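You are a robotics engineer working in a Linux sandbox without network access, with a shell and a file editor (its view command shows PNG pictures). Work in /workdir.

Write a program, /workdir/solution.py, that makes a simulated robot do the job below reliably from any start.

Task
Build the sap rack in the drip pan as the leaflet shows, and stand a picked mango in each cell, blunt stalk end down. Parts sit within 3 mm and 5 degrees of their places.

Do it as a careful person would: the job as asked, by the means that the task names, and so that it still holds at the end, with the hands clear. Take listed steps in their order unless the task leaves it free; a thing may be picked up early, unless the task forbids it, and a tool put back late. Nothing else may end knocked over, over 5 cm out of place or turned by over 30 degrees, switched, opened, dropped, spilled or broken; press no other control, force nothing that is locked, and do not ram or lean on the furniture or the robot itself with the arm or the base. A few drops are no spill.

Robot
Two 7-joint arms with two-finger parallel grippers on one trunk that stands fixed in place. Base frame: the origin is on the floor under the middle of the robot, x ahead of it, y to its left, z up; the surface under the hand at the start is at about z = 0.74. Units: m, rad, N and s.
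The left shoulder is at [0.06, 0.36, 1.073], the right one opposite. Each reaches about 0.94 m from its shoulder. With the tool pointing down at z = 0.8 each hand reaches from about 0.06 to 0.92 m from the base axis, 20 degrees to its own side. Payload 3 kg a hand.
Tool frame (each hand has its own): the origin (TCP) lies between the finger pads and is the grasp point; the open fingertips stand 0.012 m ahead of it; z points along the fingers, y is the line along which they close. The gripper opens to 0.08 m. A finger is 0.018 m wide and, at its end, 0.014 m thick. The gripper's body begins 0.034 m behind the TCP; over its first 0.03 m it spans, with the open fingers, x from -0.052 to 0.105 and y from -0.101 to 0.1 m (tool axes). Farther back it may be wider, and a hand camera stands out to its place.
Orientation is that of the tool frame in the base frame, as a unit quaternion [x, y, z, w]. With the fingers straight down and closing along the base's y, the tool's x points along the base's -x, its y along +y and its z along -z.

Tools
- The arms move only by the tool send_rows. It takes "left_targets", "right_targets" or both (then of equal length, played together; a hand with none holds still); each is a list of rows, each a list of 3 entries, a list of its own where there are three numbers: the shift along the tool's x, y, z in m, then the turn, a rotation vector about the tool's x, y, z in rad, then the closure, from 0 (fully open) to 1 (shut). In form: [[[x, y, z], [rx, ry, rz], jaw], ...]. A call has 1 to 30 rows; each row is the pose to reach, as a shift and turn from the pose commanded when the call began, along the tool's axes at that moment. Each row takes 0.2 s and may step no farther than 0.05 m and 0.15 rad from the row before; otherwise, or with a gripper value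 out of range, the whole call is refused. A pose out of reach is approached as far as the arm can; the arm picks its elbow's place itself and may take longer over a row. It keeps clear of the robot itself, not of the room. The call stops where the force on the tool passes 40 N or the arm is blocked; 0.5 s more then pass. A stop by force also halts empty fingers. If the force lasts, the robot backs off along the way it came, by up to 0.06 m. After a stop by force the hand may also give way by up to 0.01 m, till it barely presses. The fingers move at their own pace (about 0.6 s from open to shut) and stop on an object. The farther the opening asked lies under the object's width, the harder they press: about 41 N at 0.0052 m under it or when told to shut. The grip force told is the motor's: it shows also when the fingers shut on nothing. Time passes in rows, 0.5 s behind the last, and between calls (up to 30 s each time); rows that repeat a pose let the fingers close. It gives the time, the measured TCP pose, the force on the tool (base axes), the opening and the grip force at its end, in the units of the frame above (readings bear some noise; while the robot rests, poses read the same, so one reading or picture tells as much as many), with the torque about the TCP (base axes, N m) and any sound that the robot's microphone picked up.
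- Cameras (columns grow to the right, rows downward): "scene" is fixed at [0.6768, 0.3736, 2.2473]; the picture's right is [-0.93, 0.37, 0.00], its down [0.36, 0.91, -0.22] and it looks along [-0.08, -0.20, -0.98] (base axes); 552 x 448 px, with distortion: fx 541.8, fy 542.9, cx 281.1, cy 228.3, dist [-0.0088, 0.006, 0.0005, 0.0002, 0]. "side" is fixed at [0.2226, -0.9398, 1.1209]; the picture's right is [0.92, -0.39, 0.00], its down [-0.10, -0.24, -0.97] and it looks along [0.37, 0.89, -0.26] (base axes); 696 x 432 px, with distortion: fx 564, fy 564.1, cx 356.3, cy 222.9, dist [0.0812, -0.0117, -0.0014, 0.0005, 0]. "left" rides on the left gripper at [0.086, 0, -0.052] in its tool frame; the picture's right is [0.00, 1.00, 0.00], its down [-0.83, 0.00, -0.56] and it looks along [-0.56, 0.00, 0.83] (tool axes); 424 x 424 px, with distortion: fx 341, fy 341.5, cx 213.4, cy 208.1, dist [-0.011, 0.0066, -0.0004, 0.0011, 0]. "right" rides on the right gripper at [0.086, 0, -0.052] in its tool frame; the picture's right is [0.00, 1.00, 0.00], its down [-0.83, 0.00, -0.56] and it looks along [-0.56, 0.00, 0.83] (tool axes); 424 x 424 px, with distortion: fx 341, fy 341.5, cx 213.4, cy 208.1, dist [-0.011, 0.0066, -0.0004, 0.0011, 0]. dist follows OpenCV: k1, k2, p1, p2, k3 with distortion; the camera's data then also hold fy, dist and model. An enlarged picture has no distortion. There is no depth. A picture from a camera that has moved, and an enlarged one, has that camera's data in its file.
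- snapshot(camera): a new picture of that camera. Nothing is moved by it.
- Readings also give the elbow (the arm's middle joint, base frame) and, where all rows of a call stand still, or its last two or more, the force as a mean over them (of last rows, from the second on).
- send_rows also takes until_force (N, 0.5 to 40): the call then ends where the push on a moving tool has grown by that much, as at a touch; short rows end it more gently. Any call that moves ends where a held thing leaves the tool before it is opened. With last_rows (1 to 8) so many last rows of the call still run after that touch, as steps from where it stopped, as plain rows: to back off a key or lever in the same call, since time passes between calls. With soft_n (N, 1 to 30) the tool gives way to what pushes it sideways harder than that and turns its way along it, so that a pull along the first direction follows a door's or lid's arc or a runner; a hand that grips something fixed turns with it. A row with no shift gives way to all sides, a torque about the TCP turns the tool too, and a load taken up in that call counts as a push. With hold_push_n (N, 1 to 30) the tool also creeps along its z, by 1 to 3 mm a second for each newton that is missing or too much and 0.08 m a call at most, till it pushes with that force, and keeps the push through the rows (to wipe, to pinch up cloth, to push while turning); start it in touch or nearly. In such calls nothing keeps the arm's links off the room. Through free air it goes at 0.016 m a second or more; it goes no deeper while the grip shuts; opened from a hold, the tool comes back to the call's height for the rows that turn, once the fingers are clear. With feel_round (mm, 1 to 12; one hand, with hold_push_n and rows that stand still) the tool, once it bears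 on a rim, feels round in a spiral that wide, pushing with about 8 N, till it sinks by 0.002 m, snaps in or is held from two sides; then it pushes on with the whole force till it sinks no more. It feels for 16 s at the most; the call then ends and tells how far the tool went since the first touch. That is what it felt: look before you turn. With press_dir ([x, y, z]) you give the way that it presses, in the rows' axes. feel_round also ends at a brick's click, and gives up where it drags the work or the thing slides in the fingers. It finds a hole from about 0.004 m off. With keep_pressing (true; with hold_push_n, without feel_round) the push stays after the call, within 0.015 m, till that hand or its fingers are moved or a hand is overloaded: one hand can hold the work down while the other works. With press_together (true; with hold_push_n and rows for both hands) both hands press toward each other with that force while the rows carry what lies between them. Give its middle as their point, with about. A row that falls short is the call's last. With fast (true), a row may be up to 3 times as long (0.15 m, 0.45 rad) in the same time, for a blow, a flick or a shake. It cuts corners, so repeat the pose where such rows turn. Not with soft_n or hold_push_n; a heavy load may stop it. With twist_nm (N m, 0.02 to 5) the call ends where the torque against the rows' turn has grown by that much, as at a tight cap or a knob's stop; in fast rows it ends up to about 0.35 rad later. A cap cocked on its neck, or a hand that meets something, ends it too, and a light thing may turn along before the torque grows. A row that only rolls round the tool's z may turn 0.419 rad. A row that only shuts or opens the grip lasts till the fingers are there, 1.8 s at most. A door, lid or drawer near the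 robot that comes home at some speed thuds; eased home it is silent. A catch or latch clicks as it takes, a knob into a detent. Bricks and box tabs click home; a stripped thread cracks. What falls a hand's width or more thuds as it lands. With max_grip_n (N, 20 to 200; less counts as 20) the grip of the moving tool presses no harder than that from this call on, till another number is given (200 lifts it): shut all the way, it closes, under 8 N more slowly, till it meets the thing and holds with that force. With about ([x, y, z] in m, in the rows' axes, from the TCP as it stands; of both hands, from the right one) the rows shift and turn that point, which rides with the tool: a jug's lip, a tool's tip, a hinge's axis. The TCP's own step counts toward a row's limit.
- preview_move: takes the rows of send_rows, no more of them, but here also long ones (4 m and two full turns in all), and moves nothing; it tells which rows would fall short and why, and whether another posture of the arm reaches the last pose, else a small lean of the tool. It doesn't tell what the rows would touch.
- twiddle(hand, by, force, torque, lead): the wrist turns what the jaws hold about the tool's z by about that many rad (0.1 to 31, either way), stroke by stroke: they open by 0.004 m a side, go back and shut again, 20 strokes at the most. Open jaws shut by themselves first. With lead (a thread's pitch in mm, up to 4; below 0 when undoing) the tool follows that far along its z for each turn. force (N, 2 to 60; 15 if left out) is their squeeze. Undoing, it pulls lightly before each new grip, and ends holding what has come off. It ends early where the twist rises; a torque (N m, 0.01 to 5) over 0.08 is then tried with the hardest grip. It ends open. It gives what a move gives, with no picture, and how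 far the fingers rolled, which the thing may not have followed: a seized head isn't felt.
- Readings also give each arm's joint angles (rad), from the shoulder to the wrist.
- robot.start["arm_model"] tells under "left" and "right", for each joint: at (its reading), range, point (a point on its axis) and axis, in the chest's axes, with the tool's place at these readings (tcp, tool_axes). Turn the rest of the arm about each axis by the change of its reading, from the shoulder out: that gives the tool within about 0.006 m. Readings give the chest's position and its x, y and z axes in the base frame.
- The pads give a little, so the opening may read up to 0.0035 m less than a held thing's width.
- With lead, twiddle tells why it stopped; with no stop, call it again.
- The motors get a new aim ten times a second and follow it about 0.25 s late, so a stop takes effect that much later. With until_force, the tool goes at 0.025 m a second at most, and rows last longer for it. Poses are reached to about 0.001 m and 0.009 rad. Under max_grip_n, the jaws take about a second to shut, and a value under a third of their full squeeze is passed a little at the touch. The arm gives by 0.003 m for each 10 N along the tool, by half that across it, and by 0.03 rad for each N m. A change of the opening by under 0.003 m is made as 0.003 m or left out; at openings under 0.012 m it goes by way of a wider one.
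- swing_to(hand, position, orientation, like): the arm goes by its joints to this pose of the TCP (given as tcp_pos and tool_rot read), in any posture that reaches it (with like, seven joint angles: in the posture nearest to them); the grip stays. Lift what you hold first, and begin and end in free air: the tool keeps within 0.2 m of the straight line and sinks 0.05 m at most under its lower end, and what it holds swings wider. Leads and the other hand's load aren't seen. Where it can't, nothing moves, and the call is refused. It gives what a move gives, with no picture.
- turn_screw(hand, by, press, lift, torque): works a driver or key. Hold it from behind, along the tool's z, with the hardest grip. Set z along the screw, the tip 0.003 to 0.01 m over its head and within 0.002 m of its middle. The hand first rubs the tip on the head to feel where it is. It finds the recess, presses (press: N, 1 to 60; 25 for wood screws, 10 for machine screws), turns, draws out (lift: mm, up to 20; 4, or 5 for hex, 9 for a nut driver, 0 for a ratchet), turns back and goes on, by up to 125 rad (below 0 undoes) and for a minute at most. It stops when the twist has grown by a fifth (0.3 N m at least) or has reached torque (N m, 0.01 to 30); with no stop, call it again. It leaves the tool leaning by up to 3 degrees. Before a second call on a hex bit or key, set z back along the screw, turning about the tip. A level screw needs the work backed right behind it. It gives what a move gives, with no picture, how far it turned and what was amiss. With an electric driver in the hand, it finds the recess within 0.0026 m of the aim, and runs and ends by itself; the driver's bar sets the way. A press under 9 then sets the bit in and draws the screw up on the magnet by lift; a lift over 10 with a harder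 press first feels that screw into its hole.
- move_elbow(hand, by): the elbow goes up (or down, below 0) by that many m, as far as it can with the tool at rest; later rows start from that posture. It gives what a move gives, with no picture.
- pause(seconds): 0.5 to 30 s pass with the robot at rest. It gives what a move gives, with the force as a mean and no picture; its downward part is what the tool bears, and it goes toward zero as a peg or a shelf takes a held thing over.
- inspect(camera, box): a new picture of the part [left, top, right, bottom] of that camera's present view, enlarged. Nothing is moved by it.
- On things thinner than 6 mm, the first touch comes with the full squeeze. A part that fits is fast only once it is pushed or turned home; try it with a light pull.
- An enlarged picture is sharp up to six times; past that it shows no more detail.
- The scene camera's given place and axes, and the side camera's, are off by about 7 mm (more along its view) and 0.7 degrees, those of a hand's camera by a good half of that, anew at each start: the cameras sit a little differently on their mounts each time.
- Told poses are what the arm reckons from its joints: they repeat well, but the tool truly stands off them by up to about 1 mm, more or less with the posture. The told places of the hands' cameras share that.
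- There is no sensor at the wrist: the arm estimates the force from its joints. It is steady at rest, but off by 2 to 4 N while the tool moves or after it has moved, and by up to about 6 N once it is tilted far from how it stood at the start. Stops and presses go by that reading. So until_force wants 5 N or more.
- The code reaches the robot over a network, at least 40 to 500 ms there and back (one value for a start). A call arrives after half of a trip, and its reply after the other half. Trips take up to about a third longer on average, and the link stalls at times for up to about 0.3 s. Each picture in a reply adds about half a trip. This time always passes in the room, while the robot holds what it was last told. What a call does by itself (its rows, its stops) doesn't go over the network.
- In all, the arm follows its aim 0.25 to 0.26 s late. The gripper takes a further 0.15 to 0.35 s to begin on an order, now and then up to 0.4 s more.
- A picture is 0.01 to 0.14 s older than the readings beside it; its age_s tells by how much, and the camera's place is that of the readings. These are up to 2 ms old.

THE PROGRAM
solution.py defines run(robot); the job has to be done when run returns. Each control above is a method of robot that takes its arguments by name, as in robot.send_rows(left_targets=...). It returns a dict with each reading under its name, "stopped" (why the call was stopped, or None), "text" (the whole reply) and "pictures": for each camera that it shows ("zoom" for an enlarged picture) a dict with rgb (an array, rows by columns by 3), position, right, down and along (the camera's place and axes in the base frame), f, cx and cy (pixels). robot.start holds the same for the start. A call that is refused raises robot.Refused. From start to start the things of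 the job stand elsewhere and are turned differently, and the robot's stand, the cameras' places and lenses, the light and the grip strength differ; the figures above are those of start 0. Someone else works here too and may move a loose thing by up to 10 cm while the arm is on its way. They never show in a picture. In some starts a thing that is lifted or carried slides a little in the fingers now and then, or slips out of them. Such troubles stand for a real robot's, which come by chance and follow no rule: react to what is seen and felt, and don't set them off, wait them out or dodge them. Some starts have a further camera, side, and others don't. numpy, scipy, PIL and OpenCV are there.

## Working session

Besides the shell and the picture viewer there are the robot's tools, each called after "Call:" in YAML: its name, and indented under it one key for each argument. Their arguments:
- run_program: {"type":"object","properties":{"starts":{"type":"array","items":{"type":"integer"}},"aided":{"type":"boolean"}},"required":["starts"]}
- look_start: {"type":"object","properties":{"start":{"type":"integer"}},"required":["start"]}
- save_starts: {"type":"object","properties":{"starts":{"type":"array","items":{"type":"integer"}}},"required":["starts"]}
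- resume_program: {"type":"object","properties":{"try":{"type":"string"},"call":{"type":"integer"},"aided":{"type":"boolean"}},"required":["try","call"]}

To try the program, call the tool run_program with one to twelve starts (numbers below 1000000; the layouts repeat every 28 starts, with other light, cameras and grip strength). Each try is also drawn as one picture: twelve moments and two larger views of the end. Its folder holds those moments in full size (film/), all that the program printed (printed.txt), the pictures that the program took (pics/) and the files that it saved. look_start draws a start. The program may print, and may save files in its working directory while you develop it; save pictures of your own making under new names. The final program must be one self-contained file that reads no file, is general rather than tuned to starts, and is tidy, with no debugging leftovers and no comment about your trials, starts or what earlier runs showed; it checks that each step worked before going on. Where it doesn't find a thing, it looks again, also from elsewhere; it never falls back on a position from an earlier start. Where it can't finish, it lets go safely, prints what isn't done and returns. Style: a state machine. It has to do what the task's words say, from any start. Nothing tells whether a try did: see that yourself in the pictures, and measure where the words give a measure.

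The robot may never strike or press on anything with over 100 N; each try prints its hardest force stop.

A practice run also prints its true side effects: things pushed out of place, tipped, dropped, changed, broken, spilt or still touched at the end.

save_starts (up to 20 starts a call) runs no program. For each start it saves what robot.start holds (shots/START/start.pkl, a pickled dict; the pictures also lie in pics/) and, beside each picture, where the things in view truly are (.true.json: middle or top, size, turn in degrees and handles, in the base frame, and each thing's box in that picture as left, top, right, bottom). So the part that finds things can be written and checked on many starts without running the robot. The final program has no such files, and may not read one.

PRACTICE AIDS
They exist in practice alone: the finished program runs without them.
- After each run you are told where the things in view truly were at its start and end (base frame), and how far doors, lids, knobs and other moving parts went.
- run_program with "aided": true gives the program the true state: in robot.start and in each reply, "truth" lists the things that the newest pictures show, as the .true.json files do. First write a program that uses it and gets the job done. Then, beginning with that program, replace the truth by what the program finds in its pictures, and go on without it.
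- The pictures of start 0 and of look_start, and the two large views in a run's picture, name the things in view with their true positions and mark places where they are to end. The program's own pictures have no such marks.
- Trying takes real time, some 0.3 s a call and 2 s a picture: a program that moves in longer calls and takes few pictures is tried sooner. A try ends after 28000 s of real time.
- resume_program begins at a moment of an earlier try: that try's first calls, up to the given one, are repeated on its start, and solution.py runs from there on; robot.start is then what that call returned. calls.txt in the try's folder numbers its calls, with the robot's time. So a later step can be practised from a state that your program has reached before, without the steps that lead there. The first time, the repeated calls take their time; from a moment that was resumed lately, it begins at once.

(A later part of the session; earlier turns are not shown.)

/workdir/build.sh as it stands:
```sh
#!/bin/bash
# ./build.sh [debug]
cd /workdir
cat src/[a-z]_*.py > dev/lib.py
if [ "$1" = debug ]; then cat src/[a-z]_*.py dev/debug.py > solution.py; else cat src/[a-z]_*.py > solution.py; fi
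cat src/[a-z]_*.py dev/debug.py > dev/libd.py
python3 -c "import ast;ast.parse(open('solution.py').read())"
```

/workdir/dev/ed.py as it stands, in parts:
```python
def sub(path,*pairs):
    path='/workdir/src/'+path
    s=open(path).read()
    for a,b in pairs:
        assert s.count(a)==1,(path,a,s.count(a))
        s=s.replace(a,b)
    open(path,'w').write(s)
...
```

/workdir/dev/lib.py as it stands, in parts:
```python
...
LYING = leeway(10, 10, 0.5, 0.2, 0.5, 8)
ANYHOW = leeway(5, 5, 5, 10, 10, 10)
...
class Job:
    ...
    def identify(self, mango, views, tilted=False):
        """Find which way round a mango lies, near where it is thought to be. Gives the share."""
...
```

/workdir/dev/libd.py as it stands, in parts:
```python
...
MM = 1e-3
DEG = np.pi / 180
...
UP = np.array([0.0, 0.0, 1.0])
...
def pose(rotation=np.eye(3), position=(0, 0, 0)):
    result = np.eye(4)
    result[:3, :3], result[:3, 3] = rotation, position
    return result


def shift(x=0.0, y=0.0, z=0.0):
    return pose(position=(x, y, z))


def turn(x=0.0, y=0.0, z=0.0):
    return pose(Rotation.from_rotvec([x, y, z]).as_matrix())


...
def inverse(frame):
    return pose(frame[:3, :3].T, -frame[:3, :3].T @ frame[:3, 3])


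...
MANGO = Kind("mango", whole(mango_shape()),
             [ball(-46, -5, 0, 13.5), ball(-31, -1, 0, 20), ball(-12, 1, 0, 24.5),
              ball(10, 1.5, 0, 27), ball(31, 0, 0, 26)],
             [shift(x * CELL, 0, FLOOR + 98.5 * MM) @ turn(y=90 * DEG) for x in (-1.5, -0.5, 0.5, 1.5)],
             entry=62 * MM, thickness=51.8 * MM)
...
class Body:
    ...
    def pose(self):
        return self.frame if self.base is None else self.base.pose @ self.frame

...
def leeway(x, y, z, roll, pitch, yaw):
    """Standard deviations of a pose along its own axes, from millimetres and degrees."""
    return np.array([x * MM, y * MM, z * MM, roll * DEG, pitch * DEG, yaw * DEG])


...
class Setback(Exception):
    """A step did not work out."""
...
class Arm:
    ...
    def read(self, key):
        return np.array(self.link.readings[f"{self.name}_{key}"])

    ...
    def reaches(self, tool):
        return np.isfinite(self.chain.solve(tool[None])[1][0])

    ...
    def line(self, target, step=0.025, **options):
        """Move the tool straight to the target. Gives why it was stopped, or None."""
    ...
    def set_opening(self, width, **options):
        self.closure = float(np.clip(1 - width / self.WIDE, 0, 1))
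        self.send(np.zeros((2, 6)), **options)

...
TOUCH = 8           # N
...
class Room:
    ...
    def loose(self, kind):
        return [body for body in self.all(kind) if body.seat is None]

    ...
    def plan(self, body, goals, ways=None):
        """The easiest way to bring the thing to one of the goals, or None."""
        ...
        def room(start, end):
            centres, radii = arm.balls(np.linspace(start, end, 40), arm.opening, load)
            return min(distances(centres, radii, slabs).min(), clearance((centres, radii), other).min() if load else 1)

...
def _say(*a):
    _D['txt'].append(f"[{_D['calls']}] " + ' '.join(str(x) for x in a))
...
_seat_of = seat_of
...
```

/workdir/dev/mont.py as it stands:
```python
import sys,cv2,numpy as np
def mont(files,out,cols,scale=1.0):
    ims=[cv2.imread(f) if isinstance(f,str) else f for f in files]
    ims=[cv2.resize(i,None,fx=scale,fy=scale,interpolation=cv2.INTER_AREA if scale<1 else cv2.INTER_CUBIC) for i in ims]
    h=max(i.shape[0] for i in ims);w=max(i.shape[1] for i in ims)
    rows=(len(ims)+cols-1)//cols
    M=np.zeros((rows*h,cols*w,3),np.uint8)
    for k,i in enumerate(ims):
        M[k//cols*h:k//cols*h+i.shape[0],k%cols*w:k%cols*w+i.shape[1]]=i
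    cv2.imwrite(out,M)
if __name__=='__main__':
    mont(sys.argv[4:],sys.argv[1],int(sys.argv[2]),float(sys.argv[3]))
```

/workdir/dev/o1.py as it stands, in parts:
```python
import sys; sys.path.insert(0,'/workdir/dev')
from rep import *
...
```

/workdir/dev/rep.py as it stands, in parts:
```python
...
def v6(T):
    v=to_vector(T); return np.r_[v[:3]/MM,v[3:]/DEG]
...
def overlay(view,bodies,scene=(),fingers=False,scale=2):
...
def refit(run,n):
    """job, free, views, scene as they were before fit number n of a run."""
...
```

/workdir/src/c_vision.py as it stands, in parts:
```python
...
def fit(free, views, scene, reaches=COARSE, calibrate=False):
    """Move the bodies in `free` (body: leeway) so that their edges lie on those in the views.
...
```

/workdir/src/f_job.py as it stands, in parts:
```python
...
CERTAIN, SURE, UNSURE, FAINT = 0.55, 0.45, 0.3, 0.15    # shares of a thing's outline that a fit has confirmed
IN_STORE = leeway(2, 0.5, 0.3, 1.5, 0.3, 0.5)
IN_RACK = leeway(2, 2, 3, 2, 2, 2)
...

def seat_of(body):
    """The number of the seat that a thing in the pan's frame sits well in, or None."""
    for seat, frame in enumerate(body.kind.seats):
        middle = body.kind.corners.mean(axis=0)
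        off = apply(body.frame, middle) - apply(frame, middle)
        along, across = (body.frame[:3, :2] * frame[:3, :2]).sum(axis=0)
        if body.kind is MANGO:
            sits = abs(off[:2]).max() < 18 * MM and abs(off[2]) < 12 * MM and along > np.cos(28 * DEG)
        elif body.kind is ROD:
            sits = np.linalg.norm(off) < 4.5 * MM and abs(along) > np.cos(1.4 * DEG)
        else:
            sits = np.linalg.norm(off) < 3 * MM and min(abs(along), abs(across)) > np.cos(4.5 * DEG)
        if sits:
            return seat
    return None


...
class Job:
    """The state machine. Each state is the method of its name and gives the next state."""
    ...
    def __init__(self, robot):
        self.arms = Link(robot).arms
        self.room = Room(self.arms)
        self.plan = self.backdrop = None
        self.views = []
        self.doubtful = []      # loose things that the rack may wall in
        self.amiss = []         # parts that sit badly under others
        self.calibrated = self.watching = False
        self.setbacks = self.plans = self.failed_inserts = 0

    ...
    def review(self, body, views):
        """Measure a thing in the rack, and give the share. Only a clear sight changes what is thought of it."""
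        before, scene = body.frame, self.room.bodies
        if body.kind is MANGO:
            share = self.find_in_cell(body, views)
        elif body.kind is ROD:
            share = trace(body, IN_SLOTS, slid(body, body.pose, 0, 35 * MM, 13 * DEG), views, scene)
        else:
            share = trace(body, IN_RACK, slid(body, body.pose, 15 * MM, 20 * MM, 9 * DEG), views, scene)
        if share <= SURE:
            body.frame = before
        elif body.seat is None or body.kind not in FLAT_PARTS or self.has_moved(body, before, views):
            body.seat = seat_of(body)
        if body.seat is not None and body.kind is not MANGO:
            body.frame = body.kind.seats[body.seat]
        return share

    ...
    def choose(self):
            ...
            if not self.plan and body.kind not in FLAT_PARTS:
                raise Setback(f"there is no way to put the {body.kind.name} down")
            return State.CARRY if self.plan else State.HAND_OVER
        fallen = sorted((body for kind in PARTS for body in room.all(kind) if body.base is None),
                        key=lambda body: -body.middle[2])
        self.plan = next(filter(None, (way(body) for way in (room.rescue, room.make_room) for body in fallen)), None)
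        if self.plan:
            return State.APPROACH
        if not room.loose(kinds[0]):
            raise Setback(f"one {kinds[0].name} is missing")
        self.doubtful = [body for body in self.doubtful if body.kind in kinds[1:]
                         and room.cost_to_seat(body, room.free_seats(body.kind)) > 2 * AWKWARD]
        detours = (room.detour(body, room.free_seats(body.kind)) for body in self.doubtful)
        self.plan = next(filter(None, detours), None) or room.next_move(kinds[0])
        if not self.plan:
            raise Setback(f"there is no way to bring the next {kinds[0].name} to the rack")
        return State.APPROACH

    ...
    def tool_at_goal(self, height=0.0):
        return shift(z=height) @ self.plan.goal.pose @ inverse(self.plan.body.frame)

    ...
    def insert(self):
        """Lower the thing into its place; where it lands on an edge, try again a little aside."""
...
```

```bash
cd /workdir && python3 - <<'E'
import sys; sys.path.insert(0,'/workdir/dev')
from ed import *
sub('f_job.py',('def seat_of(body):','def seat_of(body, most_lean):'),
('along > np.cos(28 * DEG)','along > np.cos(most_lean)'),
('body.seat = seat_of(body)','body.seat = seat_of(body, self.most_lean)'),
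('''        self.amiss = []         # parts that sit badly under others
''','''        self.amiss = []         # parts that sit badly under others
        self.most_lean = UPRIGHT
'''),
('''IN_STORE = leeway(2, 0.5''','''UPRIGHT, SLUMPED = 21 * DEG, 33 * DEG                   # how far a mango may lean in its cell, and how far it can
IN_STORE = leeway(2, 0.5'''),
('''        if not room.loose(kinds[0]):
''','''        if any(body.base is self.pan for body in room.loose(MANGO)):
            self.most_lean = SLUMPED    # one try to set it anew is enough: each grip may bruise it
        if not room.loose(kinds[0]):
'''))
s=open('/workdir/dev/debug.py').read()
s=s.replace("def seat_of(body):\n    r = _seat_of(body);","def seat_of(body, *a):\n    r = _seat_of(body, *a);")
open('/workdir/dev/debug.py','w').write(s)
E
cat > dev/sab4.py <<'E'

# ---- practice only: mangoes slip out over their cells
_ins0 = Job.insert
_rng = np.random.default_rng(int(_time.time() * 1e3) % 2 ** 31)
_Z = dict(n=0, seats=[])
def _ins(self):
    arm, body, goal = self.plan.arm, self.plan.body, self.plan.goal
    if body.kind is not MANGO or _Z['n'] >= DROPS or goal.seat in _Z['seats']: return _ins0(self)
    _Z['n'] += 1; _Z['seats'].append(goal.seat); self.most_lean = UPRIGHT
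    d = _rng.uniform(0, 2 * np.pi); foot = shift(*goal.pose[:3, 3] - 0.01 * UP); tilt = _rng.uniform(8, 18) * DEG
    t = foot @ turn(tilt * np.cos(d), tilt * np.sin(d), _rng.uniform(-35, 35) * DEG) @ inverse(foot) @ self.tool_at_goal(0.075)
    if arm.reaches(t): arm.line(shift(z=0.04) @ t); arm.line(t, 5 * MM, until_force=TOUCH)
    _say('NOTE SABOTAGE', goal.seat)
    c = arm.closure
    arm.set_opening(arm.opening + 0.016); arm.set_opening(arm.WIDE * (1 - c))
    raise Setback('test drop')
Job.insert = _ins
_gr0 = Job.grasp
def _gr(self):
    b = self.plan.body
    r = _gr0(self) if not (b.kind is MANGO and b.base is self.pan) else (_say('NOTE RETAKE', f'{np.degrees(np.arccos(-b.pose[2, 0])):.0f}'), _gr0(self))[1]
    return r
Job.grasp = _gr
E
./build.sh debug; awk 'length>120' src/*.py | wc -l; (cat dev/libd.py dev/sab4.py; echo "DROPS=3") > solution.py
```

```text
0
```

Call:
run_program:
  starts: [300,301,302,303,304,305,306,307,308,309]
  aided: true

```text
start 300: the program ran to its end; ended at 1460 s after 765 calls; force stops 0; side effects: none; picture: runs/079_start300/film.png
truly, at the start (base frame, m): drip pan middle [0.495, 0.075, 0.753], turned 166.0 degrees; end plate middle [0.532, -0.234, 0.795], turned 5.0 degrees; end plate middle [0.536, -0.276, 0.795], turned 5.0 degrees; cell divider middle [0.521, -0.108, 0.766], turned 5.0 degrees; cell divider middle [0.525, -0.15, 0.766], turned 5.0 degrees; cell divider middle [0.529, -0.192, 0.766], turned 5.0 degrees; bearer rod middle [0.596, 0.393, 0.761], turned -87.0 degrees; side rail middle [0.68, 0.397, 0.766], turned -87.0 degrees; bearer rod middle [0.638, 0.395, 0.761], turned -87.0 degrees; side rail middle [0.722, 0.399, 0.766], turned -87.0 degrees; picked mango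 middle [0.667, -0.165, 0.763], turned -11.0 degrees; picked mango middle [0.689, -0.264, 0.763], turned -5.0 degrees; picked mango middle [0.577, -0.365, 0.763], turned 4.0 degrees; picked mango middle [0.717, 0.119, 0.763], turned -89.0 degrees; rail rest middle [0.659, 0.396, 0.751], turned -87.0 degrees; plate stand middle [0.529, -0.192, 0.75], turned -85.0 degrees
truly, at the end (base frame, m): drip pan middle [0.495, 0.075, 0.753], turned 166.0 degrees; end plate middle [0.361, 0.108, 0.792], turned 76.0 degrees; end plate middle [0.629, 0.042, 0.792], turned 76.0 degrees; cell divider middle [0.429, 0.092, 0.822], turned 76.0 degrees; cell divider middle [0.495, 0.075, 0.822], turned 76.0 degrees; cell divider middle [0.562, 0.059, 0.822], turned 76.0 degrees; bearer rod middle [0.499, 0.092, 0.784], turned -14.0 degrees; side rail middle [0.487, 0.042, 0.822], turned -14.0 degrees; bearer rod middle [0.49, 0.058, 0.784], turned -14.0 degrees; side rail middle [0.503, 0.109, 0.822], turned -14.0 degrees; picked mango middle [0.521, 0.062, 0.838], turned 51.0 degrees; picked mango middle [0.601, 0.057, 0.839], turned -108.0 degrees; picked mango middle [0.464, 0.073, 0.837], turned 84.0 degrees; picked mango middle [0.392, 0.109, 0.834], turned -38.0 degrees
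insert: test drop
carry: the mango has slipped out of the fingers
insert: test drop
grasp: the left hand did not get to its goal: stopped in row 2 (left hand): the force on the tool changed by as much as was asked; the commanded pose now lies on the row's line, as far along as the tool got
insert: test drop
carry: the mango has slipped out of the fingers
The rack is built and the mangoes stand in it.

start 301: the program ran to its end; ended at 1269 s after 769 calls; force stops 0; side effects: none; picture: runs/079_start301/film.png
truly, at the start (base frame, m): drip pan middle [0.544, 0.008, 0.753], turned -110.0 degrees; end plate middle [0.473, -0.371, 0.795], turned -13.0 degrees; end plate middle [0.463, -0.412, 0.795], turned -13.0 degrees; cell divider middle [0.502, -0.249, 0.766], turned -13.0 degrees; cell divider middle [0.492, -0.29, 0.766], turned -13.0 degrees; cell divider middle [0.482, -0.33, 0.766], turned -13.0 degrees; bearer rod middle [0.624, 0.372, 0.761], turned -109.0 degrees; side rail middle [0.704, 0.344, 0.766], turned -109.0 degrees; bearer rod middle [0.663, 0.358, 0.761], turned -109.0 degrees; side rail middle [0.743, 0.331, 0.766], turned -109.0 degrees; picked mango middle [0.687, -0.24, 0.763], turned -8.0 degrees; picked mango middle [0.711, -0.332, 0.763], turned 2.0 degrees; picked mango middle [0.63, -0.451, 0.763], turned -9.0 degrees; picked mango middle [0.731, -0.106, 0.763], turned -92.0 degrees; rail rest middle [0.684, 0.351, 0.751], turned -109.0 degrees; plate stand middle [0.482, -0.33, 0.75], turned -103.0 degrees
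truly, at the end (base frame, m): drip pan middle [0.544, 0.008, 0.753], turned -110.0 degrees; end plate middle [0.498, -0.122, 0.792], turned 160.0 degrees; end plate middle [0.59, 0.138, 0.792], turned 160.0 degrees; cell divider middle [0.52, -0.057, 0.821], turned -19.0 degrees; cell divider middle [0.567, 0.073, 0.821], turned 161.0 degrees; cell divider middle [0.544, 0.008, 0.821], turned 161.0 degrees; bearer rod middle [0.561, 0.003, 0.784], turned -110.0 degrees; side rail middle [0.576, -0.003, 0.821], turned -109.0 degrees; bearer rod middle [0.527, 0.013, 0.784], turned -109.0 degrees; side rail middle [0.511, 0.02, 0.821], turned -109.0 degrees; picked mango middle [0.514, -0.093, 0.841], turned 139.0 degrees; picked mango middle [0.536, -0.033, 0.84], turned 138.0 degrees; picked mango middle [0.551, 0.049, 0.838], turned -86.0 degrees; picked mango middle [0.571, 0.102, 0.841], turned 41.0 degrees
insert: test drop
insert: test drop
insert: test drop
approach: the mango is not where it was
The rack is built and the mangoes stand in it.

start 302: the program ran to its end; ended at 1068 s after 687 calls; force stops 0; side effects: none; picture: runs/079_start302/film.png
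truly, at the start (base frame, m): drip pan middle [0.437, 0.149, 0.753], turned 179.0 degrees; end plate middle [0.523, -0.188, 0.795], turned 8.0 degrees; end plate middle [0.529, -0.23, 0.795], turned 8.0 degrees; cell divider middle [0.506, -0.063, 0.766], turned 8.0 degrees; cell divider middle [0.512, -0.105, 0.766], turned 8.0 degrees; cell divider middle [0.517, -0.147, 0.766], turned 8.0 degrees; bearer rod middle [0.406, 0.446, 0.761], turned -88.0 degrees; side rail middle [0.49, 0.448, 0.766], turned -88.0 degrees; bearer rod middle [0.448, 0.447, 0.761], turned -88.0 degrees; side rail middle [0.532, 0.449, 0.766], turned -88.0 degrees; picked mango middle [0.715, -0.125, 0.763], turned -2.0 degrees; picked mango middle [0.673, -0.22, 0.763], turned 3.0 degrees; picked mango middle [0.572, -0.353, 0.763], turned 22.0 degrees; picked mango middle [0.718, 0.03, 0.763], turned -83.0 degrees; plate stand middle [0.517, -0.147, 0.75], turned -82.0 degrees; rail rest middle [0.469, 0.447, 0.751], turned -88.0 degrees
truly, at the end (base frame, m): drip pan middle [0.437, 0.149, 0.753], turned 179.0 degrees; end plate middle [0.299, 0.15, 0.792], turned -90.0 degrees; end plate middle [0.575, 0.149, 0.792], turned 90.0 degrees; cell divider middle [0.505, 0.149, 0.821], turned 90.0 degrees; cell divider middle [0.436, 0.149, 0.821], turned 90.0 degrees; cell divider middle [0.367, 0.149, 0.822], turned 90.0 degrees; bearer rod middle [0.438, 0.132, 0.784], turned 0.0 degrees; side rail middle [0.437, 0.184, 0.821], turned 0.0 degrees; bearer rod middle [0.436, 0.167, 0.784], turned 0.0 degrees; side rail middle [0.436, 0.114, 0.821], turned 0.0 degrees; picked mango middle [0.539, 0.15, 0.84], turned 39.0 degrees; picked mango middle [0.468, 0.147, 0.838], turned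 19.0 degrees; picked mango middle [0.34, 0.143, 0.839], turned 114.0 degrees; picked mango middle [0.397, 0.141, 0.837], turned 58.0 degrees
insert: test drop
insert: test drop
insert: test drop
The rack is built and the mangoes stand in it.

start 303: the program ran to its end; ended at 1401 s after 868 calls; force stops 0; side effects: none; picture: runs/079_start303/film.png
truly, at the start (base frame, m): drip pan middle [0.524, -0.066, 0.753], turned 18.0 degrees; end plate middle [0.618, -0.376, 0.795], turned 35.0 degrees; end plate middle [0.643, -0.411, 0.795], turned 35.0 degrees; cell divider middle [0.546, -0.273, 0.766], turned 35.0 degrees; cell divider middle [0.57, -0.308, 0.766], turned 35.0 degrees; cell divider middle [0.594, -0.342, 0.766], turned 35.0 degrees; bearer rod middle [0.59, 0.308, 0.761], turned -79.0 degrees; side rail middle [0.673, 0.324, 0.766], turned -79.0 degrees; bearer rod middle [0.632, 0.316, 0.761], turned -79.0 degrees; side rail middle [0.715, 0.332, 0.766], turned -79.0 degrees; picked mango middle [0.797, -0.265, 0.763], turned 12.0 degrees; picked mango middle [0.779, -0.369, 0.763], turned -18.0 degrees; picked mango middle [0.778, -0.499, 0.763], turned 18.0 degrees; picked mango middle [0.767, -0.126, 0.763], turned -78.0 degrees; plate stand middle [0.594, -0.342, 0.75], turned -55.0 degrees; rail rest middle [0.653, 0.32, 0.751], turned -79.0 degrees
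truly, at the end (base frame, m): drip pan middle [0.523, -0.067, 0.753], turned 18.0 degrees; end plate middle [0.654, -0.022, 0.792], turned 109.0 degrees; end plate middle [0.393, -0.111, 0.792], turned 109.0 degrees; cell divider middle [0.524, -0.066, 0.822], turned 109.0 degrees; cell divider middle [0.589, -0.044, 0.821], turned 109.0 degrees; cell divider middle [0.459, -0.089, 0.822], turned 109.0 degrees; bearer rod middle [0.527, -0.084, 0.784], turned -161.0 degrees; side rail middle [0.535, -0.099, 0.821], turned -161.0 degrees; bearer rod middle [0.518, -0.05, 0.784], turned -161.0 degrees; side rail middle [0.513, -0.034, 0.821], turned -161.0 degrees; picked mango middle [0.428, -0.101, 0.84], turned -137.0 degrees; picked mango middle [0.487, -0.08, 0.836], turned 10.0 degrees; picked mango middle [0.553, -0.053, 0.839], turned 16.0 degrees; picked mango middle [0.624, -0.026, 0.838], turned -107.0 degrees
insert: test drop
approach: the drip pan is not where it was
insert: test drop
carry: the mango has slipped out of the fingers
insert: test drop
approach: the mango is not where it was
The rack is built and the mangoes stand in it.

start 304: the program ran to its end; ended at 1449 s after 755 calls; force stops 0; side effects: none; picture: runs/079_start304/film.png
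truly, at the start (base frame, m): drip pan middle [0.591, 0.156, 0.753], turned -99.0 degrees; end plate middle [0.485, -0.221, 0.795], turned -29.0 degrees; end plate middle [0.465, -0.257, 0.795], turned -29.0 degrees; cell divider middle [0.547, -0.111, 0.766], turned -29.0 degrees; cell divider middle [0.527, -0.148, 0.766], turned -29.0 degrees; cell divider middle [0.506, -0.184, 0.766], turned -29.0 degrees; bearer rod middle [0.603, 0.53, 0.761], turned -93.0 degrees; side rail middle [0.687, 0.526, 0.766], turned -93.0 degrees; bearer rod middle [0.645, 0.528, 0.761], turned -93.0 degrees; side rail middle [0.729, 0.524, 0.766], turned -93.0 degrees; picked mango middle [0.764, -0.029, 0.763], turned 8.0 degrees; picked mango middle [0.755, -0.133, 0.763], turned 3.0 degrees; picked mango middle [0.691, -0.293, 0.763], turned 3.0 degrees; picked mango middle [0.745, 0.167, 0.763], turned -100.0 degrees; plate stand middle [0.506, -0.184, 0.75], turned -119.0 degrees; rail rest middle [0.666, 0.527, 0.751], turned -93.0 degrees
truly, at the end (base frame, m): drip pan middle [0.591, 0.156, 0.753], turned -99.0 degrees; end plate middle [0.612, 0.292, 0.792], turned -9.0 degrees; end plate middle [0.57, 0.019, 0.792], turned 171.0 degrees; cell divider middle [0.591, 0.155, 0.822], turned -9.0 degrees; cell divider middle [0.602, 0.224, 0.821], turned -9.0 degrees; cell divider middle [0.581, 0.087, 0.821], turned -9.0 degrees; bearer rod middle [0.608, 0.153, 0.784], turned -99.0 degrees; side rail middle [0.557, 0.161, 0.821], turned -99.0 degrees; bearer rod middle [0.573, 0.158, 0.784], turned -99.0 degrees; side rail middle [0.625, 0.15, 0.821], turned -99.0 degrees; picked mango middle [0.58, 0.05, 0.84], turned 121.0 degrees; picked mango middle [0.612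, 0.25, 0.839], turned 148.0 degrees; picked mango middle [0.603, 0.196, 0.839], turned -123.0 degrees; picked mango middle [0.594, 0.126, 0.838], turned -145.0 degrees
insert: test drop
insert: test drop
insert: test drop
choose: there is no way to bring the next mango to the rack
The rack is built and the mangoes stand in it.

start 305: the program ran to its end; ended at 1664 s after 928 calls; force stops 0; side effects: none; picture: runs/079_start305/film.png
truly, at the start (base frame, m): drip pan middle [0.453, 0.008, 0.753], turned -32.0 degrees; end plate middle [0.503, -0.307, 0.795], turned -17.0 degrees; end plate middle [0.491, -0.347, 0.795], turned -17.0 degrees; cell divider middle [0.539, -0.186, 0.766], turned -17.0 degrees; cell divider middle [0.527, -0.226, 0.766], turned -17.0 degrees; cell divider middle [0.515, -0.266, 0.766], turned -17.0 degrees; bearer rod middle [0.58, 0.434, 0.761], turned -99.0 degrees; side rail middle [0.663, 0.421, 0.766], turned -99.0 degrees; bearer rod middle [0.621, 0.428, 0.761], turned -99.0 degrees; side rail middle [0.705, 0.415, 0.766], turned -99.0 degrees; picked mango middle [0.724, -0.162, 0.763], turned 12.0 degrees; picked mango middle [0.676, -0.266, 0.763], turned -6.0 degrees; picked mango middle [0.767, -0.366, 0.763], turned 4.0 degrees; picked mango middle [0.7, 0.094, 0.763], turned -66.0 degrees; rail rest middle [0.643, 0.425, 0.751], turned -99.0 degrees; plate stand middle [0.515, -0.266, 0.75], turned -107.0 degrees
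truly, at the end (base frame, m): drip pan middle [0.453, 0.008, 0.753], turned -32.0 degrees; end plate middle [0.569, -0.066, 0.792], turned 58.0 degrees; end plate middle [0.335, 0.081, 0.792], turned 58.0 degrees; cell divider middle [0.393, 0.044, 0.822], turned 58.0 degrees; cell divider middle [0.51, -0.029, 0.822], turned 58.0 degrees; cell divider middle [0.452, 0.007, 0.822], turned 57.0 degrees; bearer rod middle [0.462, 0.022, 0.784], turned -32.0 degrees; side rail middle [0.47, 0.037, 0.821], turned -32.0 degrees; bearer rod middle [0.443, -0.008, 0.784], turned -32.0 degrees; side rail middle [0.433, -0.022, 0.822], turned -32.0 degrees; picked mango middle [0.365, 0.06, 0.838], turned -9.0 degrees; picked mango middle [0.429, 0.024, 0.839], turned 143.0 degrees; picked mango middle [0.474, -0.013, 0.837], turned -1.0 degrees; picked mango middle [0.535, -0.045, 0.837], turned -26.0 degrees
insert: test drop
choose: there is no way to bring the next mango to the rack
insert: test drop
approach: the mango is not where it was
insert: test drop
lay_down: the mango does not come to lie on the table
The rack is built and the mangoes stand in it.

start 306: the program ran to its end; ended at 1308 s after 737 calls; force stops 0; side effects: none; picture: runs/079_start306/film.png
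truly, at the start (base frame, m): drip pan middle [0.583, 0.016, 0.753], turned 17.0 degrees; end plate middle [0.527, -0.329, 0.795], turned -1.0 degrees; end plate middle [0.526, -0.371, 0.795], turned -1.0 degrees; cell divider middle [0.529, -0.203, 0.766], turned -1.0 degrees; cell divider middle [0.529, -0.245, 0.766], turned -1.0 degrees; cell divider middle [0.528, -0.287, 0.766], turned -1.0 degrees; bearer rod middle [0.524, 0.344, 0.761], turned -109.0 degrees; side rail middle [0.604, 0.317, 0.766], turned -109.0 degrees; bearer rod middle [0.564, 0.331, 0.761], turned -109.0 degrees; side rail middle [0.644, 0.303, 0.766], turned -109.0 degrees; picked mango middle [0.859, -0.266, 0.763], turned 35.0 degrees; picked mango middle [0.689, -0.269, 0.763], turned -16.0 degrees; picked mango middle [0.814, -0.455, 0.763], turned -23.0 degrees; picked mango middle [0.855, 0.036, 0.763], turned -107.0 degrees; rail rest middle [0.584, 0.324, 0.751], turned -109.0 degrees; plate stand middle [0.528, -0.287, 0.75], turned -91.0 degrees
truly, at the end (base frame, m): drip pan middle [0.583, 0.016, 0.753], turned 17.0 degrees; end plate middle [0.715, 0.057, 0.792], turned 107.0 degrees; end plate middle [0.451, -0.025, 0.792], turned 107.0 degrees; cell divider middle [0.583, 0.016, 0.822], turned 107.0 degrees; cell divider middle [0.517, -0.005, 0.822], turned 107.0 degrees; cell divider middle [0.649, 0.037, 0.822], turned 108.0 degrees; bearer rod middle [0.589, 0.0, 0.784], turned -163.0 degrees; side rail middle [0.573, 0.049, 0.822], turned -163.0 degrees; bearer rod middle [0.578, 0.033, 0.784], turned -163.0 degrees; side rail middle [0.593, -0.017, 0.821], turned -163.0 degrees; picked mango middle [0.486, -0.014, 0.838], turned -123.0 degrees; picked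 mango middle [0.553, 0.015, 0.837], turned -98.0 degrees; picked mango middle [0.61, 0.032, 0.837], turned -2.0 degrees; picked mango middle [0.684, 0.039, 0.838], turned 108.0 degrees
insert: test drop
insert: test drop
grasp: a thing has slipped out of the fingers
insert: test drop
choose: there is no way to bring the next mango to the rack
The rack is built and the mangoes stand in it.

start 307: the program ran to its end; ended at 1846 s after 915 calls; force stops 0; side effects: none; picture: runs/079_start307/film.png
truly, at the start (base frame, m): drip pan middle [0.433, 0.12, 0.753], turned -161.0 degrees; end plate middle [0.414, -0.194, 0.795], turned 12.0 degrees; end plate middle [0.422, -0.235, 0.795], turned 12.0 degrees; cell divider middle [0.388, -0.071, 0.766], turned 12.0 degrees; cell divider middle [0.396, -0.112, 0.766], turned 12.0 degrees; cell divider middle [0.405, -0.153, 0.766], turned 12.0 degrees; bearer rod middle [0.623, 0.395, 0.761], turned -76.0 degrees; side rail middle [0.705, 0.415, 0.766], turned -76.0 degrees; bearer rod middle [0.663, 0.405, 0.761], turned -76.0 degrees; side rail middle [0.746, 0.425, 0.766], turned -76.0 degrees; picked mango middle [0.668, -0.094, 0.763], turned -14.0 degrees; picked mango middle [0.719, -0.212, 0.763], turned -6.0 degrees; picked mango middle [0.567, -0.325, 0.763], turned 24.0 degrees; picked mango middle [0.724, 0.068, 0.763], turned -60.0 degrees; plate stand middle [0.405, -0.153, 0.75], turned -78.0 degrees
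truly, at the end (base frame, m): drip pan middle [0.433, 0.12, 0.753], turned -161.0 degrees; end plate middle [0.303, 0.076, 0.792], turned 109.0 degrees; end plate middle [0.564, 0.164, 0.792], turned 109.0 degrees; cell divider middle [0.368, 0.098, 0.822], turned 108.0 degrees; cell divider middle [0.433, 0.12, 0.821], turned 108.0 degrees; cell divider middle [0.499, 0.142, 0.821], turned 109.0 degrees; bearer rod middle [0.439, 0.103, 0.784], turned -162.0 degrees; side rail middle [0.422, 0.153, 0.821], turned 18.0 degrees; bearer rod middle [0.428, 0.137, 0.784], turned 18.0 degrees; side rail middle [0.444, 0.087, 0.821], turned -162.0 degrees; picked mango middle [0.337, 0.092, 0.836], turned -139.0 degrees; picked mango middle [0.395, 0.109, 0.839], turned 28.0 degrees; picked mango middle [0.534, 0.148, 0.839], turned 88.0 degrees; picked mango middle [0.463, 0.122, 0.837], turned 65.0 degrees
insert: test drop
insert: test drop
carry: a thing has slipped out of the fingers
approach: the mango is not where it was
insert: test drop
carry: a thing has slipped out of the fingers
The rack is built and the mangoes stand in it.

start 308: the program ran to its end; ended at 1290 s after 666 calls; force stops 0; side effects: none; picture: runs/079_start308/film.png
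truly, at the start (base frame, m): drip pan middle [0.527, 0.002, 0.753], turned 78.0 degrees; end plate middle [0.5, -0.352, 0.795], turned 35.0 degrees; end plate middle [0.524, -0.387, 0.795], turned 35.0 degrees; cell divider middle [0.428, -0.249, 0.766], turned 35.0 degrees; cell divider middle [0.452, -0.283, 0.766], turned 35.0 degrees; cell divider middle [0.476, -0.318, 0.766], turned 35.0 degrees; bearer rod middle [0.566, 0.362, 0.761], turned -88.0 degrees; side rail middle [0.65, 0.365, 0.766], turned -88.0 degrees; bearer rod middle [0.608, 0.363, 0.761], turned -88.0 degrees; side rail middle [0.692, 0.367, 0.766], turned -88.0 degrees; picked mango middle [0.695, -0.232, 0.763], turned 1.0 degrees; picked mango middle [0.677, -0.324, 0.763], turned -5.0 degrees; picked mango middle [0.732, -0.422, 0.763], turned 17.0 degrees; picked mango middle [0.688, 0.05, 0.763], turned -91.0 degrees; plate stand middle [0.476, -0.318, 0.75], turned -55.0 degrees; rail rest middle [0.629, 0.364, 0.751], turned -88.0 degrees
truly, at the end (base frame, m): drip pan middle [0.527, 0.002, 0.753], turned 78.0 degrees; end plate middle [0.497, -0.133, 0.792], turned -12.0 degrees; end plate middle [0.555, 0.137, 0.792], turned 168.0 degrees; cell divider middle [0.526, 0.003, 0.821], turned 168.0 degrees; cell divider middle [0.541, 0.07, 0.821], turned 168.0 degrees; cell divider middle [0.512, -0.065, 0.821], turned 168.0 degrees; bearer rod middle [0.543, -0.003, 0.784], turned -102.0 degrees; side rail middle [0.56, -0.005, 0.821], turned -102.0 degrees; bearer rod middle [0.509, 0.005, 0.784], turned -102.0 degrees; side rail middle [0.492, 0.01, 0.821], turned -102.0 degrees; picked mango middle [0.534, 0.038, 0.838], turned -48.0 degrees; picked mango middle [0.509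, -0.104, 0.841], turned 136.0 degrees; picked mango middle [0.541, 0.11, 0.837], turned -54.0 degrees; picked mango middle [0.525, -0.026, 0.838], turned -110.0 degrees
insert: test drop
insert: test drop
insert: test drop
The rack is built and the mangoes stand in it.

start 309: the program ran to its end; ended at 2758 s after 1280 calls; force stops 0; side effects: sap mango broken; picture: runs/079_start309/film.png
truly, at the start (base frame, m): drip pan middle [0.602, -0.063, 0.753], turned -98.0 degrees; end plate middle [0.513, -0.416, 0.795], turned -19.0 degrees; end plate middle [0.499, -0.455, 0.795], turned -19.0 degrees; cell divider middle [0.554, -0.297, 0.766], turned -19.0 degrees; cell divider middle [0.54, -0.336, 0.766], turned -19.0 degrees; cell divider middle [0.526, -0.376, 0.766], turned -19.0 degrees; bearer rod middle [0.688, 0.311, 0.761], turned -74.0 degrees; side rail middle [0.769, 0.334, 0.766], turned -74.0 degrees; bearer rod middle [0.728, 0.323, 0.761], turned -74.0 degrees; side rail middle [0.81, 0.345, 0.766], turned -74.0 degrees; picked mango middle [0.77, -0.259, 0.763], turned 3.0 degrees; picked mango middle [0.711, -0.374, 0.763], turned -5.0 degrees; picked mango middle [0.691, -0.48, 0.763], turned -13.0 degrees; picked mango middle [0.773, -0.113, 0.763], turned -59.0 degrees; plate stand middle [0.526, -0.376, 0.75], turned -109.0 degrees; rail rest middle [0.749, 0.329, 0.751], turned -74.0 degrees
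truly, at the end (base frame, m): drip pan middle [0.602, -0.063, 0.753], turned -98.0 degrees; end plate middle [0.584, -0.199, 0.792], turned -8.0 degrees; end plate middle [0.62, 0.075, 0.792], turned 172.0 degrees; cell divider middle [0.612, 0.007, 0.822], turned -8.0 degrees; cell divider middle [0.603, -0.061, 0.822], turned -8.0 degrees; cell divider middle [0.594, -0.13, 0.822], turned -8.0 degrees; bearer rod middle [0.62, -0.064, 0.784], turned -97.0 degrees; side rail middle [0.637, -0.066, 0.822], turned 83.0 degrees; bearer rod middle [0.585, -0.061, 0.784], turned -97.0 degrees; side rail middle [0.568, -0.056, 0.822], turned -97.0 degrees; picked mango middle [0.597, -0.095, 0.84], turned 171.0 degrees; picked mango middle [0.616, -0.024, 0.836], turned -138.0 degrees; picked mango middle [0.611, 0.041, 0.841], turned -2.0 degrees; picked mango middle [0.503, 0.032, 0.765], turned -170.0 degrees
carry: the drip pan is not where it was
insert: test drop
carry: the mango has slipped out of the fingers
insert: test drop
carry: a thing has slipped out of the fingers
insert: test drop
approach: the mango is not where it was
approach: the mango is not where it was
approach: the mango is not where it was
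approach: the mango is not where it was
approach: the mango is not where it was
approach: the mango is not where it was
approach: the mango is not where it was
approach: the mango is not where it was
approach: the mango is not where it was
approach: the mango is not where it was
approach: the mango is not where it was
Not seen in place: mango.
```

```bash
cd /workdir; for s in 300 301 302 303 304 305 306 307 308 309; do python3 dev/rp.py 079_start$s | sed 's/^\(079_start...\).*div[0-9][lr] /\1 /; s/{[^}]*}//g; s/<\[[0-9]*\] OFFSEAT[^>]*\[ *\([0-9.]*\) [^>]*>/OFF\1/g; s/the //g; s/ T:.*//; s/\[[0-9]*\] //g; s/SABOTAGE/SAB/g; s/has slipped out of fingers/SLIP/g; s/  */ /g' | cut -c1-760; done
```

```text
079_start300 man3l(10,-19,un,az-15) <SAB 3> OFF26.04 man3r(38,-19,un,az-45) <RETAKE 27> !!mango SLIP!! man2r(20,-15,up,az180) <SAB 2> OFF22.86 OFF22.86 man3l(48,-19,un,az0) <RETAKE 21> ~gra ~gra ~gra !!left hand did not get to its goal: stopped in row 2 (le!! man1l(26,-15,un,az-45) <SAB 1> OFF22.57 OFF22.23 man0r(48,-19,un,az-90) <RETAKE 23> !!mango SLIP!! man0r(26,-19,un,az-165) L14

079_start301 man3l(20,-15,up,az90) <SAB 3> man2r(26,-15,un,az-45) ~car <SAB 2> OFF25.94 manNl(49,-26,un,az-34) <RETAKE 25> ~lay man2r(38,-15,un,az135) L18 man1r(10,-19,un,az0) man1r(10,-18,un,az-15) <SAB 1> OFF24.66 man1r(48,-19,un,az165) !!mango is not where it was!! man0r(5,-19,up,az-90) L6

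079_start302 man0r(48,-15,un,az135) man0r(47,-23,un,az135) <SAB 0> man1l(26,-15,un,az135) <SAB 1> man2l(26,-19,un,az165) <SAB 2> OFF25.74 man2r(48,-19,un,az-165) <RETAKE 23> L3 man3l(38,-15,un,az135) L3

079_start303 man3r(10,-19,un,az0) man3r(11,-19,un,az-15) <SAB 3> OFF26.66 manNr(20,-26,up,az141) man3l(38,-19,un,az-60) !!drip pan is not where it was!! man2r(48,-15,un,az-45) <SAB 2> OFF28.3 OFF24.29 OFF28.31 manNr(35,-26,un,az141) <RETAKE 26> refman0r(48,-19,un,az-15) <RETAKE 28> !!mango SLIP!! man2l(48,-19,un,az135) L1 manNr(-20,0,up,az59) ~lay man1r(26,-19,un,az-30) <SAB 1> OFF26.32 OFF28.5 OFF26.53 manNr(37,-26,un,az141) man3l(48,-19,un,az-90) !!mango is not where it was!! manNr(-20,-16,up,az30) ~lay man0r(48,-15,un,az-45) L2

079_start304 man3l(26,-19,un,az90) <SAB 3> manNr(0,0,up,az50) man2r(26,-15,un,az-45) <SAB 2> man1l(48,-19,un,az-15) man1l(52,-22,un,az-15) man1l(52,-22,un,az-15) <SAB 1> man0r(5,-19,up,az-90) L5 OFF21.45 manNr(49,-26,un,az149) !!there is no way to bring next mango to rack!!

079_start305 ~ins man3l(26,-15,un,az-45) <SAB 3> OFF29.25 !!there is no way to bring next mango to rack!! man2r(26,-15,un,az-45) <SAB 2> OFF27.36 OFF25.36 OFF27.52 manNr(48,-16,un,az-149) !!mango is not where it was!! manNr(0,0,up,az32) man1r(26,-15,un,az-135) <SAB 1> OFF26.81 OFF27.22 OFF24.24 OFF27.88 OFF26.88 manNl(18,-26,up,az-108) <RETAKE 27> ~lay !!mango does not come to lie on table!! OFF33.06 man0l(18,-26,up,az150) man0l(76,-34,up,az-15) L4 manNr(2,-16,up,az-32) <RETAKE 33> man2l(48,-19,un,az-150) man2l(53,-21,un,az-150) L3 manNr(0,0,up,az128) man3l(20,-15,up,az165) L1

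079_start306 man3l(26,-15,un,az135) <SAB 3> man2r(10,-19,un,az-15) <SAB 2> OFF24.04 manNr(38,-26,un,az38) <RETAKE 27> <lost send_rows [597. 35. 875.] > !!a thing SLIP!! man1r(26,-15,un,az-45) <SAB 1> OFF21.17 !!there is no way to bring next mango to rack!! man0r(5,-19,up,az0) L1

079_start307 man0l(10,-15,un,az0) refrefref<SAB 0> man1r(48,-15,un,az135) <SAB 1> OFF25.25 manNl(18,-26,un,az155) <RETAKE 25> <lost swing_to [434. 563. 955.] thud> !!a thing SLIP!! man1r(38,-15,un,az135) L2 man2l(48,-19,un,az-30) !!mango is not where it was!! manNr(-20,0,un,az105) ~lay man2l(26,-19,un,az150) man2l(29,-20,un,az165) <SAB 2> OFF23.64 manNr(20,-26,up,az-133) manNr(47,-26,un,az-130) manNr(49,-26,un,az-125) <RETAKE 37> <lost swing_to [650. -90. 960.] thud> !!a thing SLIP!! man2r(20,-19,up,az180) L11 man3l(20,-19,up,az90) man3l(26,-15,un,az-45) L4

079_start308 man3r(48,-15,un,az-45) <SAB 3> man2r(10,-19,un,az-15) <SAB 2> man1l(48,-15,un,az-45) <SAB 1> man0r(5,-19,up,az-90) L8

079_start309 man3r(5,-19,up,az180) <SAB 3> OFF29. man3r(26,-19,un,az135) <RETAKE 30> !!mango SLIP!! man2r(26,-19,un,az-30) <SAB 2> OFF25.53 OFF25.66 manNl(48,-25,un,az-46) <RETAKE 31> ~gra <lost swing_to [416. 10. 964.] thud> !!a thing SLIP!! manNr(-20,0,un,az119) ~lay man3l(10,-19,un,az90) L4 manNr(0,-16,up,az44) man1r(26,-15,un,az-45) <SAB 1> OFF0.73 manNl(-20,0,un,az43) !!mango is not where it was!! OFF23.18 manNl(41,-25,un,az-42) <RETAKE 22> ~gra ~lay man1r(20,-19,up,az0) man1r(23,-16,up,az90) L4 manNr(-20,0,un,az43) man0r(38,-19,un,az90) !!mango is not where it was!! manNr(-20,0,un,az38) man0r(26,-15,un,az135) manNr(-20,0,un,az38) !!mango is not where it was!! manNl(-21,0,un,az38) manNl(0,0,un,az-100) manNl(-21,0,un,az38) !!mango is not where it
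```

```bash
cd /workdir && cp runs/src_073_backup/*.py src/ && sed -i 's/^def seat_of(body, \*a):/def seat_of(body):/; s/_seat_of(body, \*a)/_seat_of(body)/' dev/debug.py && ./build.sh && md5sum solution.py; grep -n "SETBACK" runs/079_start309/debug.txt | sed -n '7,10p' | cut -c1-90; n=$(grep -n "SETBACK the mango is not" runs/079_start309/debug.txt | sed -n 3p | cut -d: -f1); sed -n "$((n-62)),${n}p" runs/079_start309/debug.txt | grep "mango\|==" | cut -c1-150 | tail -34
```

```text
0fa9224d6ca6278223ee1874dc68ac69  solution.py
1579:[1034] SETBACK the mango is not where it was
1680:[1065] SETBACK the mango is not where it was
1779:[1098] SETBACK the mango is not where it was
1878:[1129] SETBACK the mango is not where it was
[974] fit853 mango share 0.64 moved [-0.13  1.07  0.02 -0.    0.05  0.  ] at [506.31  30.96 763.5 ] -170.0
[974] fit854 mango share 0.37 moved [-0.6  -0.26  0.03 -0.    0.03  0.27] at [502.63  31.85 763.41] -170.3
[974]    mango 2 [613.15 -26.55 836.7 ] -134.8 up -0.2
[974]    mango 3 [609.08  38.33 842.01] -16.2 up -0.0
[974]    mango 1 [598.39 -93.77 840.75] 88.6 up 0.1
[974]    mango None [506.31  30.96 763.5 ] -170.0 up 1.0
[974] == choose cpu 345s real 1801s
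[974] plan right mango seat None cost 3.2 lean -20 x 0 camx 0.9 az 38 [ 0.24 -0.06  0.29  2.66  0.42  0.65 -2.15]
[974] == approach cpu 402s real 1874s
[978] fit855 mango share 0.47 moved [ 0.18 -1.32  0.28 -0.    0.44  2.8 ] at [505.94  32.24 763.8 ] -167.2
[978] fit856 mango share 0.26 moved [ 0.76  1.1   0.06 -0.    0.13 -1.09] at [509.46  35.01 763.64] -168.3
[978] fit857 mango share 0.24 moved [ 1.26 -0.9  -0.1  -0.   -0.01 -0.66] at [496.93  31.08 763.74] -166.5
[978] fit858 mango share 0.24 moved [-1.29 -0.47  0.03  0.   -0.01  2.01] at [496.95  31.3  763.39] 25.4
[978] fit859 mango share 0.39 moved [-1.37  0.37 -0.07  0.    0.02  3.47] at [496.75  35.46 763.43] 14.6
[978] fit860 mango share 0.39 moved [-0.01 -0.01 -0.07  0.    0.02  0.4 ] at [496.73  35.46 763.49] 14.2
[979] == choose cpu 403s real 1883s
[979] plan right mango seat 0 cost 6.8 lean 26 x -15 camx 0.9 az 135 [-0.07  0.52  0.16  1.7   0.77  1.69 -2.29]
[979] == approach cpu 404s real 1884s
[984] fit861 mango share 0.25 moved [ 1.23  0.7  -0.04 -0.   -0.02 -0.31] at [498.09  35.08 763.65] 14.5
[984] fit862 mango share 0.25 moved [ 1.42  0.07 -0.    0.   -0.01 -1.78] at [499.5   26.99 763.65] -8.5
[984] fit863 mango share 0.26 moved [ 1.27 -0.93  0.06 -0.    0.06 -2.59] at [499.09  32.3  763.57] 17.1
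[984] fit864 mango share 0.43 moved [-2.14  0.77  0.67 -0.02  0.09  2.12] at [504.38  30.68 763.93] -168.6
[984] fit865 mango share 0.35 moved [-0.16  1.77  0.14 -0.    0.01 -0.49] at [501.63  40.8  763.34] -159.7
[984] fit866 mango share 0.55 moved [ 0.06  0.26  0.52 -0.01  0.08  0.16] at [504.43  30.42 764.46] -168.5
[985] == choose cpu 404s real 1888s
[985] plan right mango seat None cost 3.3 lean -20 x 0 camx 0.9 az 38 [ 0.24 -0.06  0.29  2.66  0.42  0.65 -2.15]
[985] == approach cpu 467s real 1974s
[990] fit867 mango share 0.43 moved [-1.02 -1.65  0.12 -0.    0.22  1.56] at [505.1   32.25 764.48] -166.9
[990] fit868 mango share 0.29 moved [ 1.09  1.05 -0.01 -0.    0.07 -0.85] at [508.29  34.98 763.6 ] -167.8
[990] fit869 mango share 0.29 moved [ 0.91 -0.58 -0.03 -0.    0.01  1.63] at [500.43  31.42 763.63] -163.3
[990] fit870 mango share 0.34 moved [-0.84 -0.69  0.02  0.   -0.01  1.79] at [496.61  31.28 763.43] 25.5
[990] fit871 mango share 0.32 moved [-0.05  0.5  -0.09  0.    0.04 -0.97] at [497.16  35.75 763.58] 14.1
[990] fit872 mango share 0.35 moved [-0.36 -0.43  0.    0.    0.    0.68] at [496.47  30.74 763.39] 26.2
[990] SETBACK the mango is not where it was
```

```bash
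cd /workdir && cat > dev/o2.py <<'E'
import sys; sys.path.insert(0,'/workdir/dev')
from rep import *
ims=[]
for n in (853,855,861,867):
    job,free,views,B=refit('079_start309',n)
    (m,)=free; f0=m.frame
    out=[]
    s=fit({m:LYING},views,B)[m]; out.append(f'lying {s:.2f}'); 
    if n in (855,861): ims.append(overlay(views[0],[m],B,scale=1))
    m.frame=f0
    s=job.identify(m,views,tilted=True); out.append(f'tilted {s:.2f} {v6(m.frame).round(0)} axis {m.frame[:3,0].round(2)}')
    if n in (855,861): ims.append(overlay(views[0],[m],B,scale=1))
    m.frame=f0
    s=fit({m:ANYHOW},views,B)[m]; out.append(f'anyhow {s:.2f}')
    print(n,len(views),*out)
mont(ims,'pics/o2.png',4,0.9)
E
python3 dev/o2.py; grep TRUTH runs/079_start309/debug.txt | tr ';' '\n' | grep mango
```

```text
853 2 lying 0.64 tilted 0.65 [489.  32. 747. 162.  28. -54.] axis [ 0.75  0.27 -0.61] anyhow 0.57
855 1 lying 0.47 tilted 0.66 [ 515.   35.  754.   -1.   25. -167.] axis [-0.98 -0.2  -0.01] anyhow 0.97
861 1 lying 0.25 tilted 0.39 [ 490.   30.  769. -146.   -9.  100.] axis [ 0.36  0.12 -0.93] anyhow 0.29
867 1 lying 0.43 tilted 0.73 [ 510.   34.  753.   12.   24. -166.] axis [-0.97 -0.19 -0.16] anyhow 0.96
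 mango [ 32   0 100] y-91 t90 h122
 mango [-41   8  96] y-40 t101 h135
 mango [-104   -6  101] y96 t90 h121
 mango [ -80 -111   25] y-72 t17 h69
```

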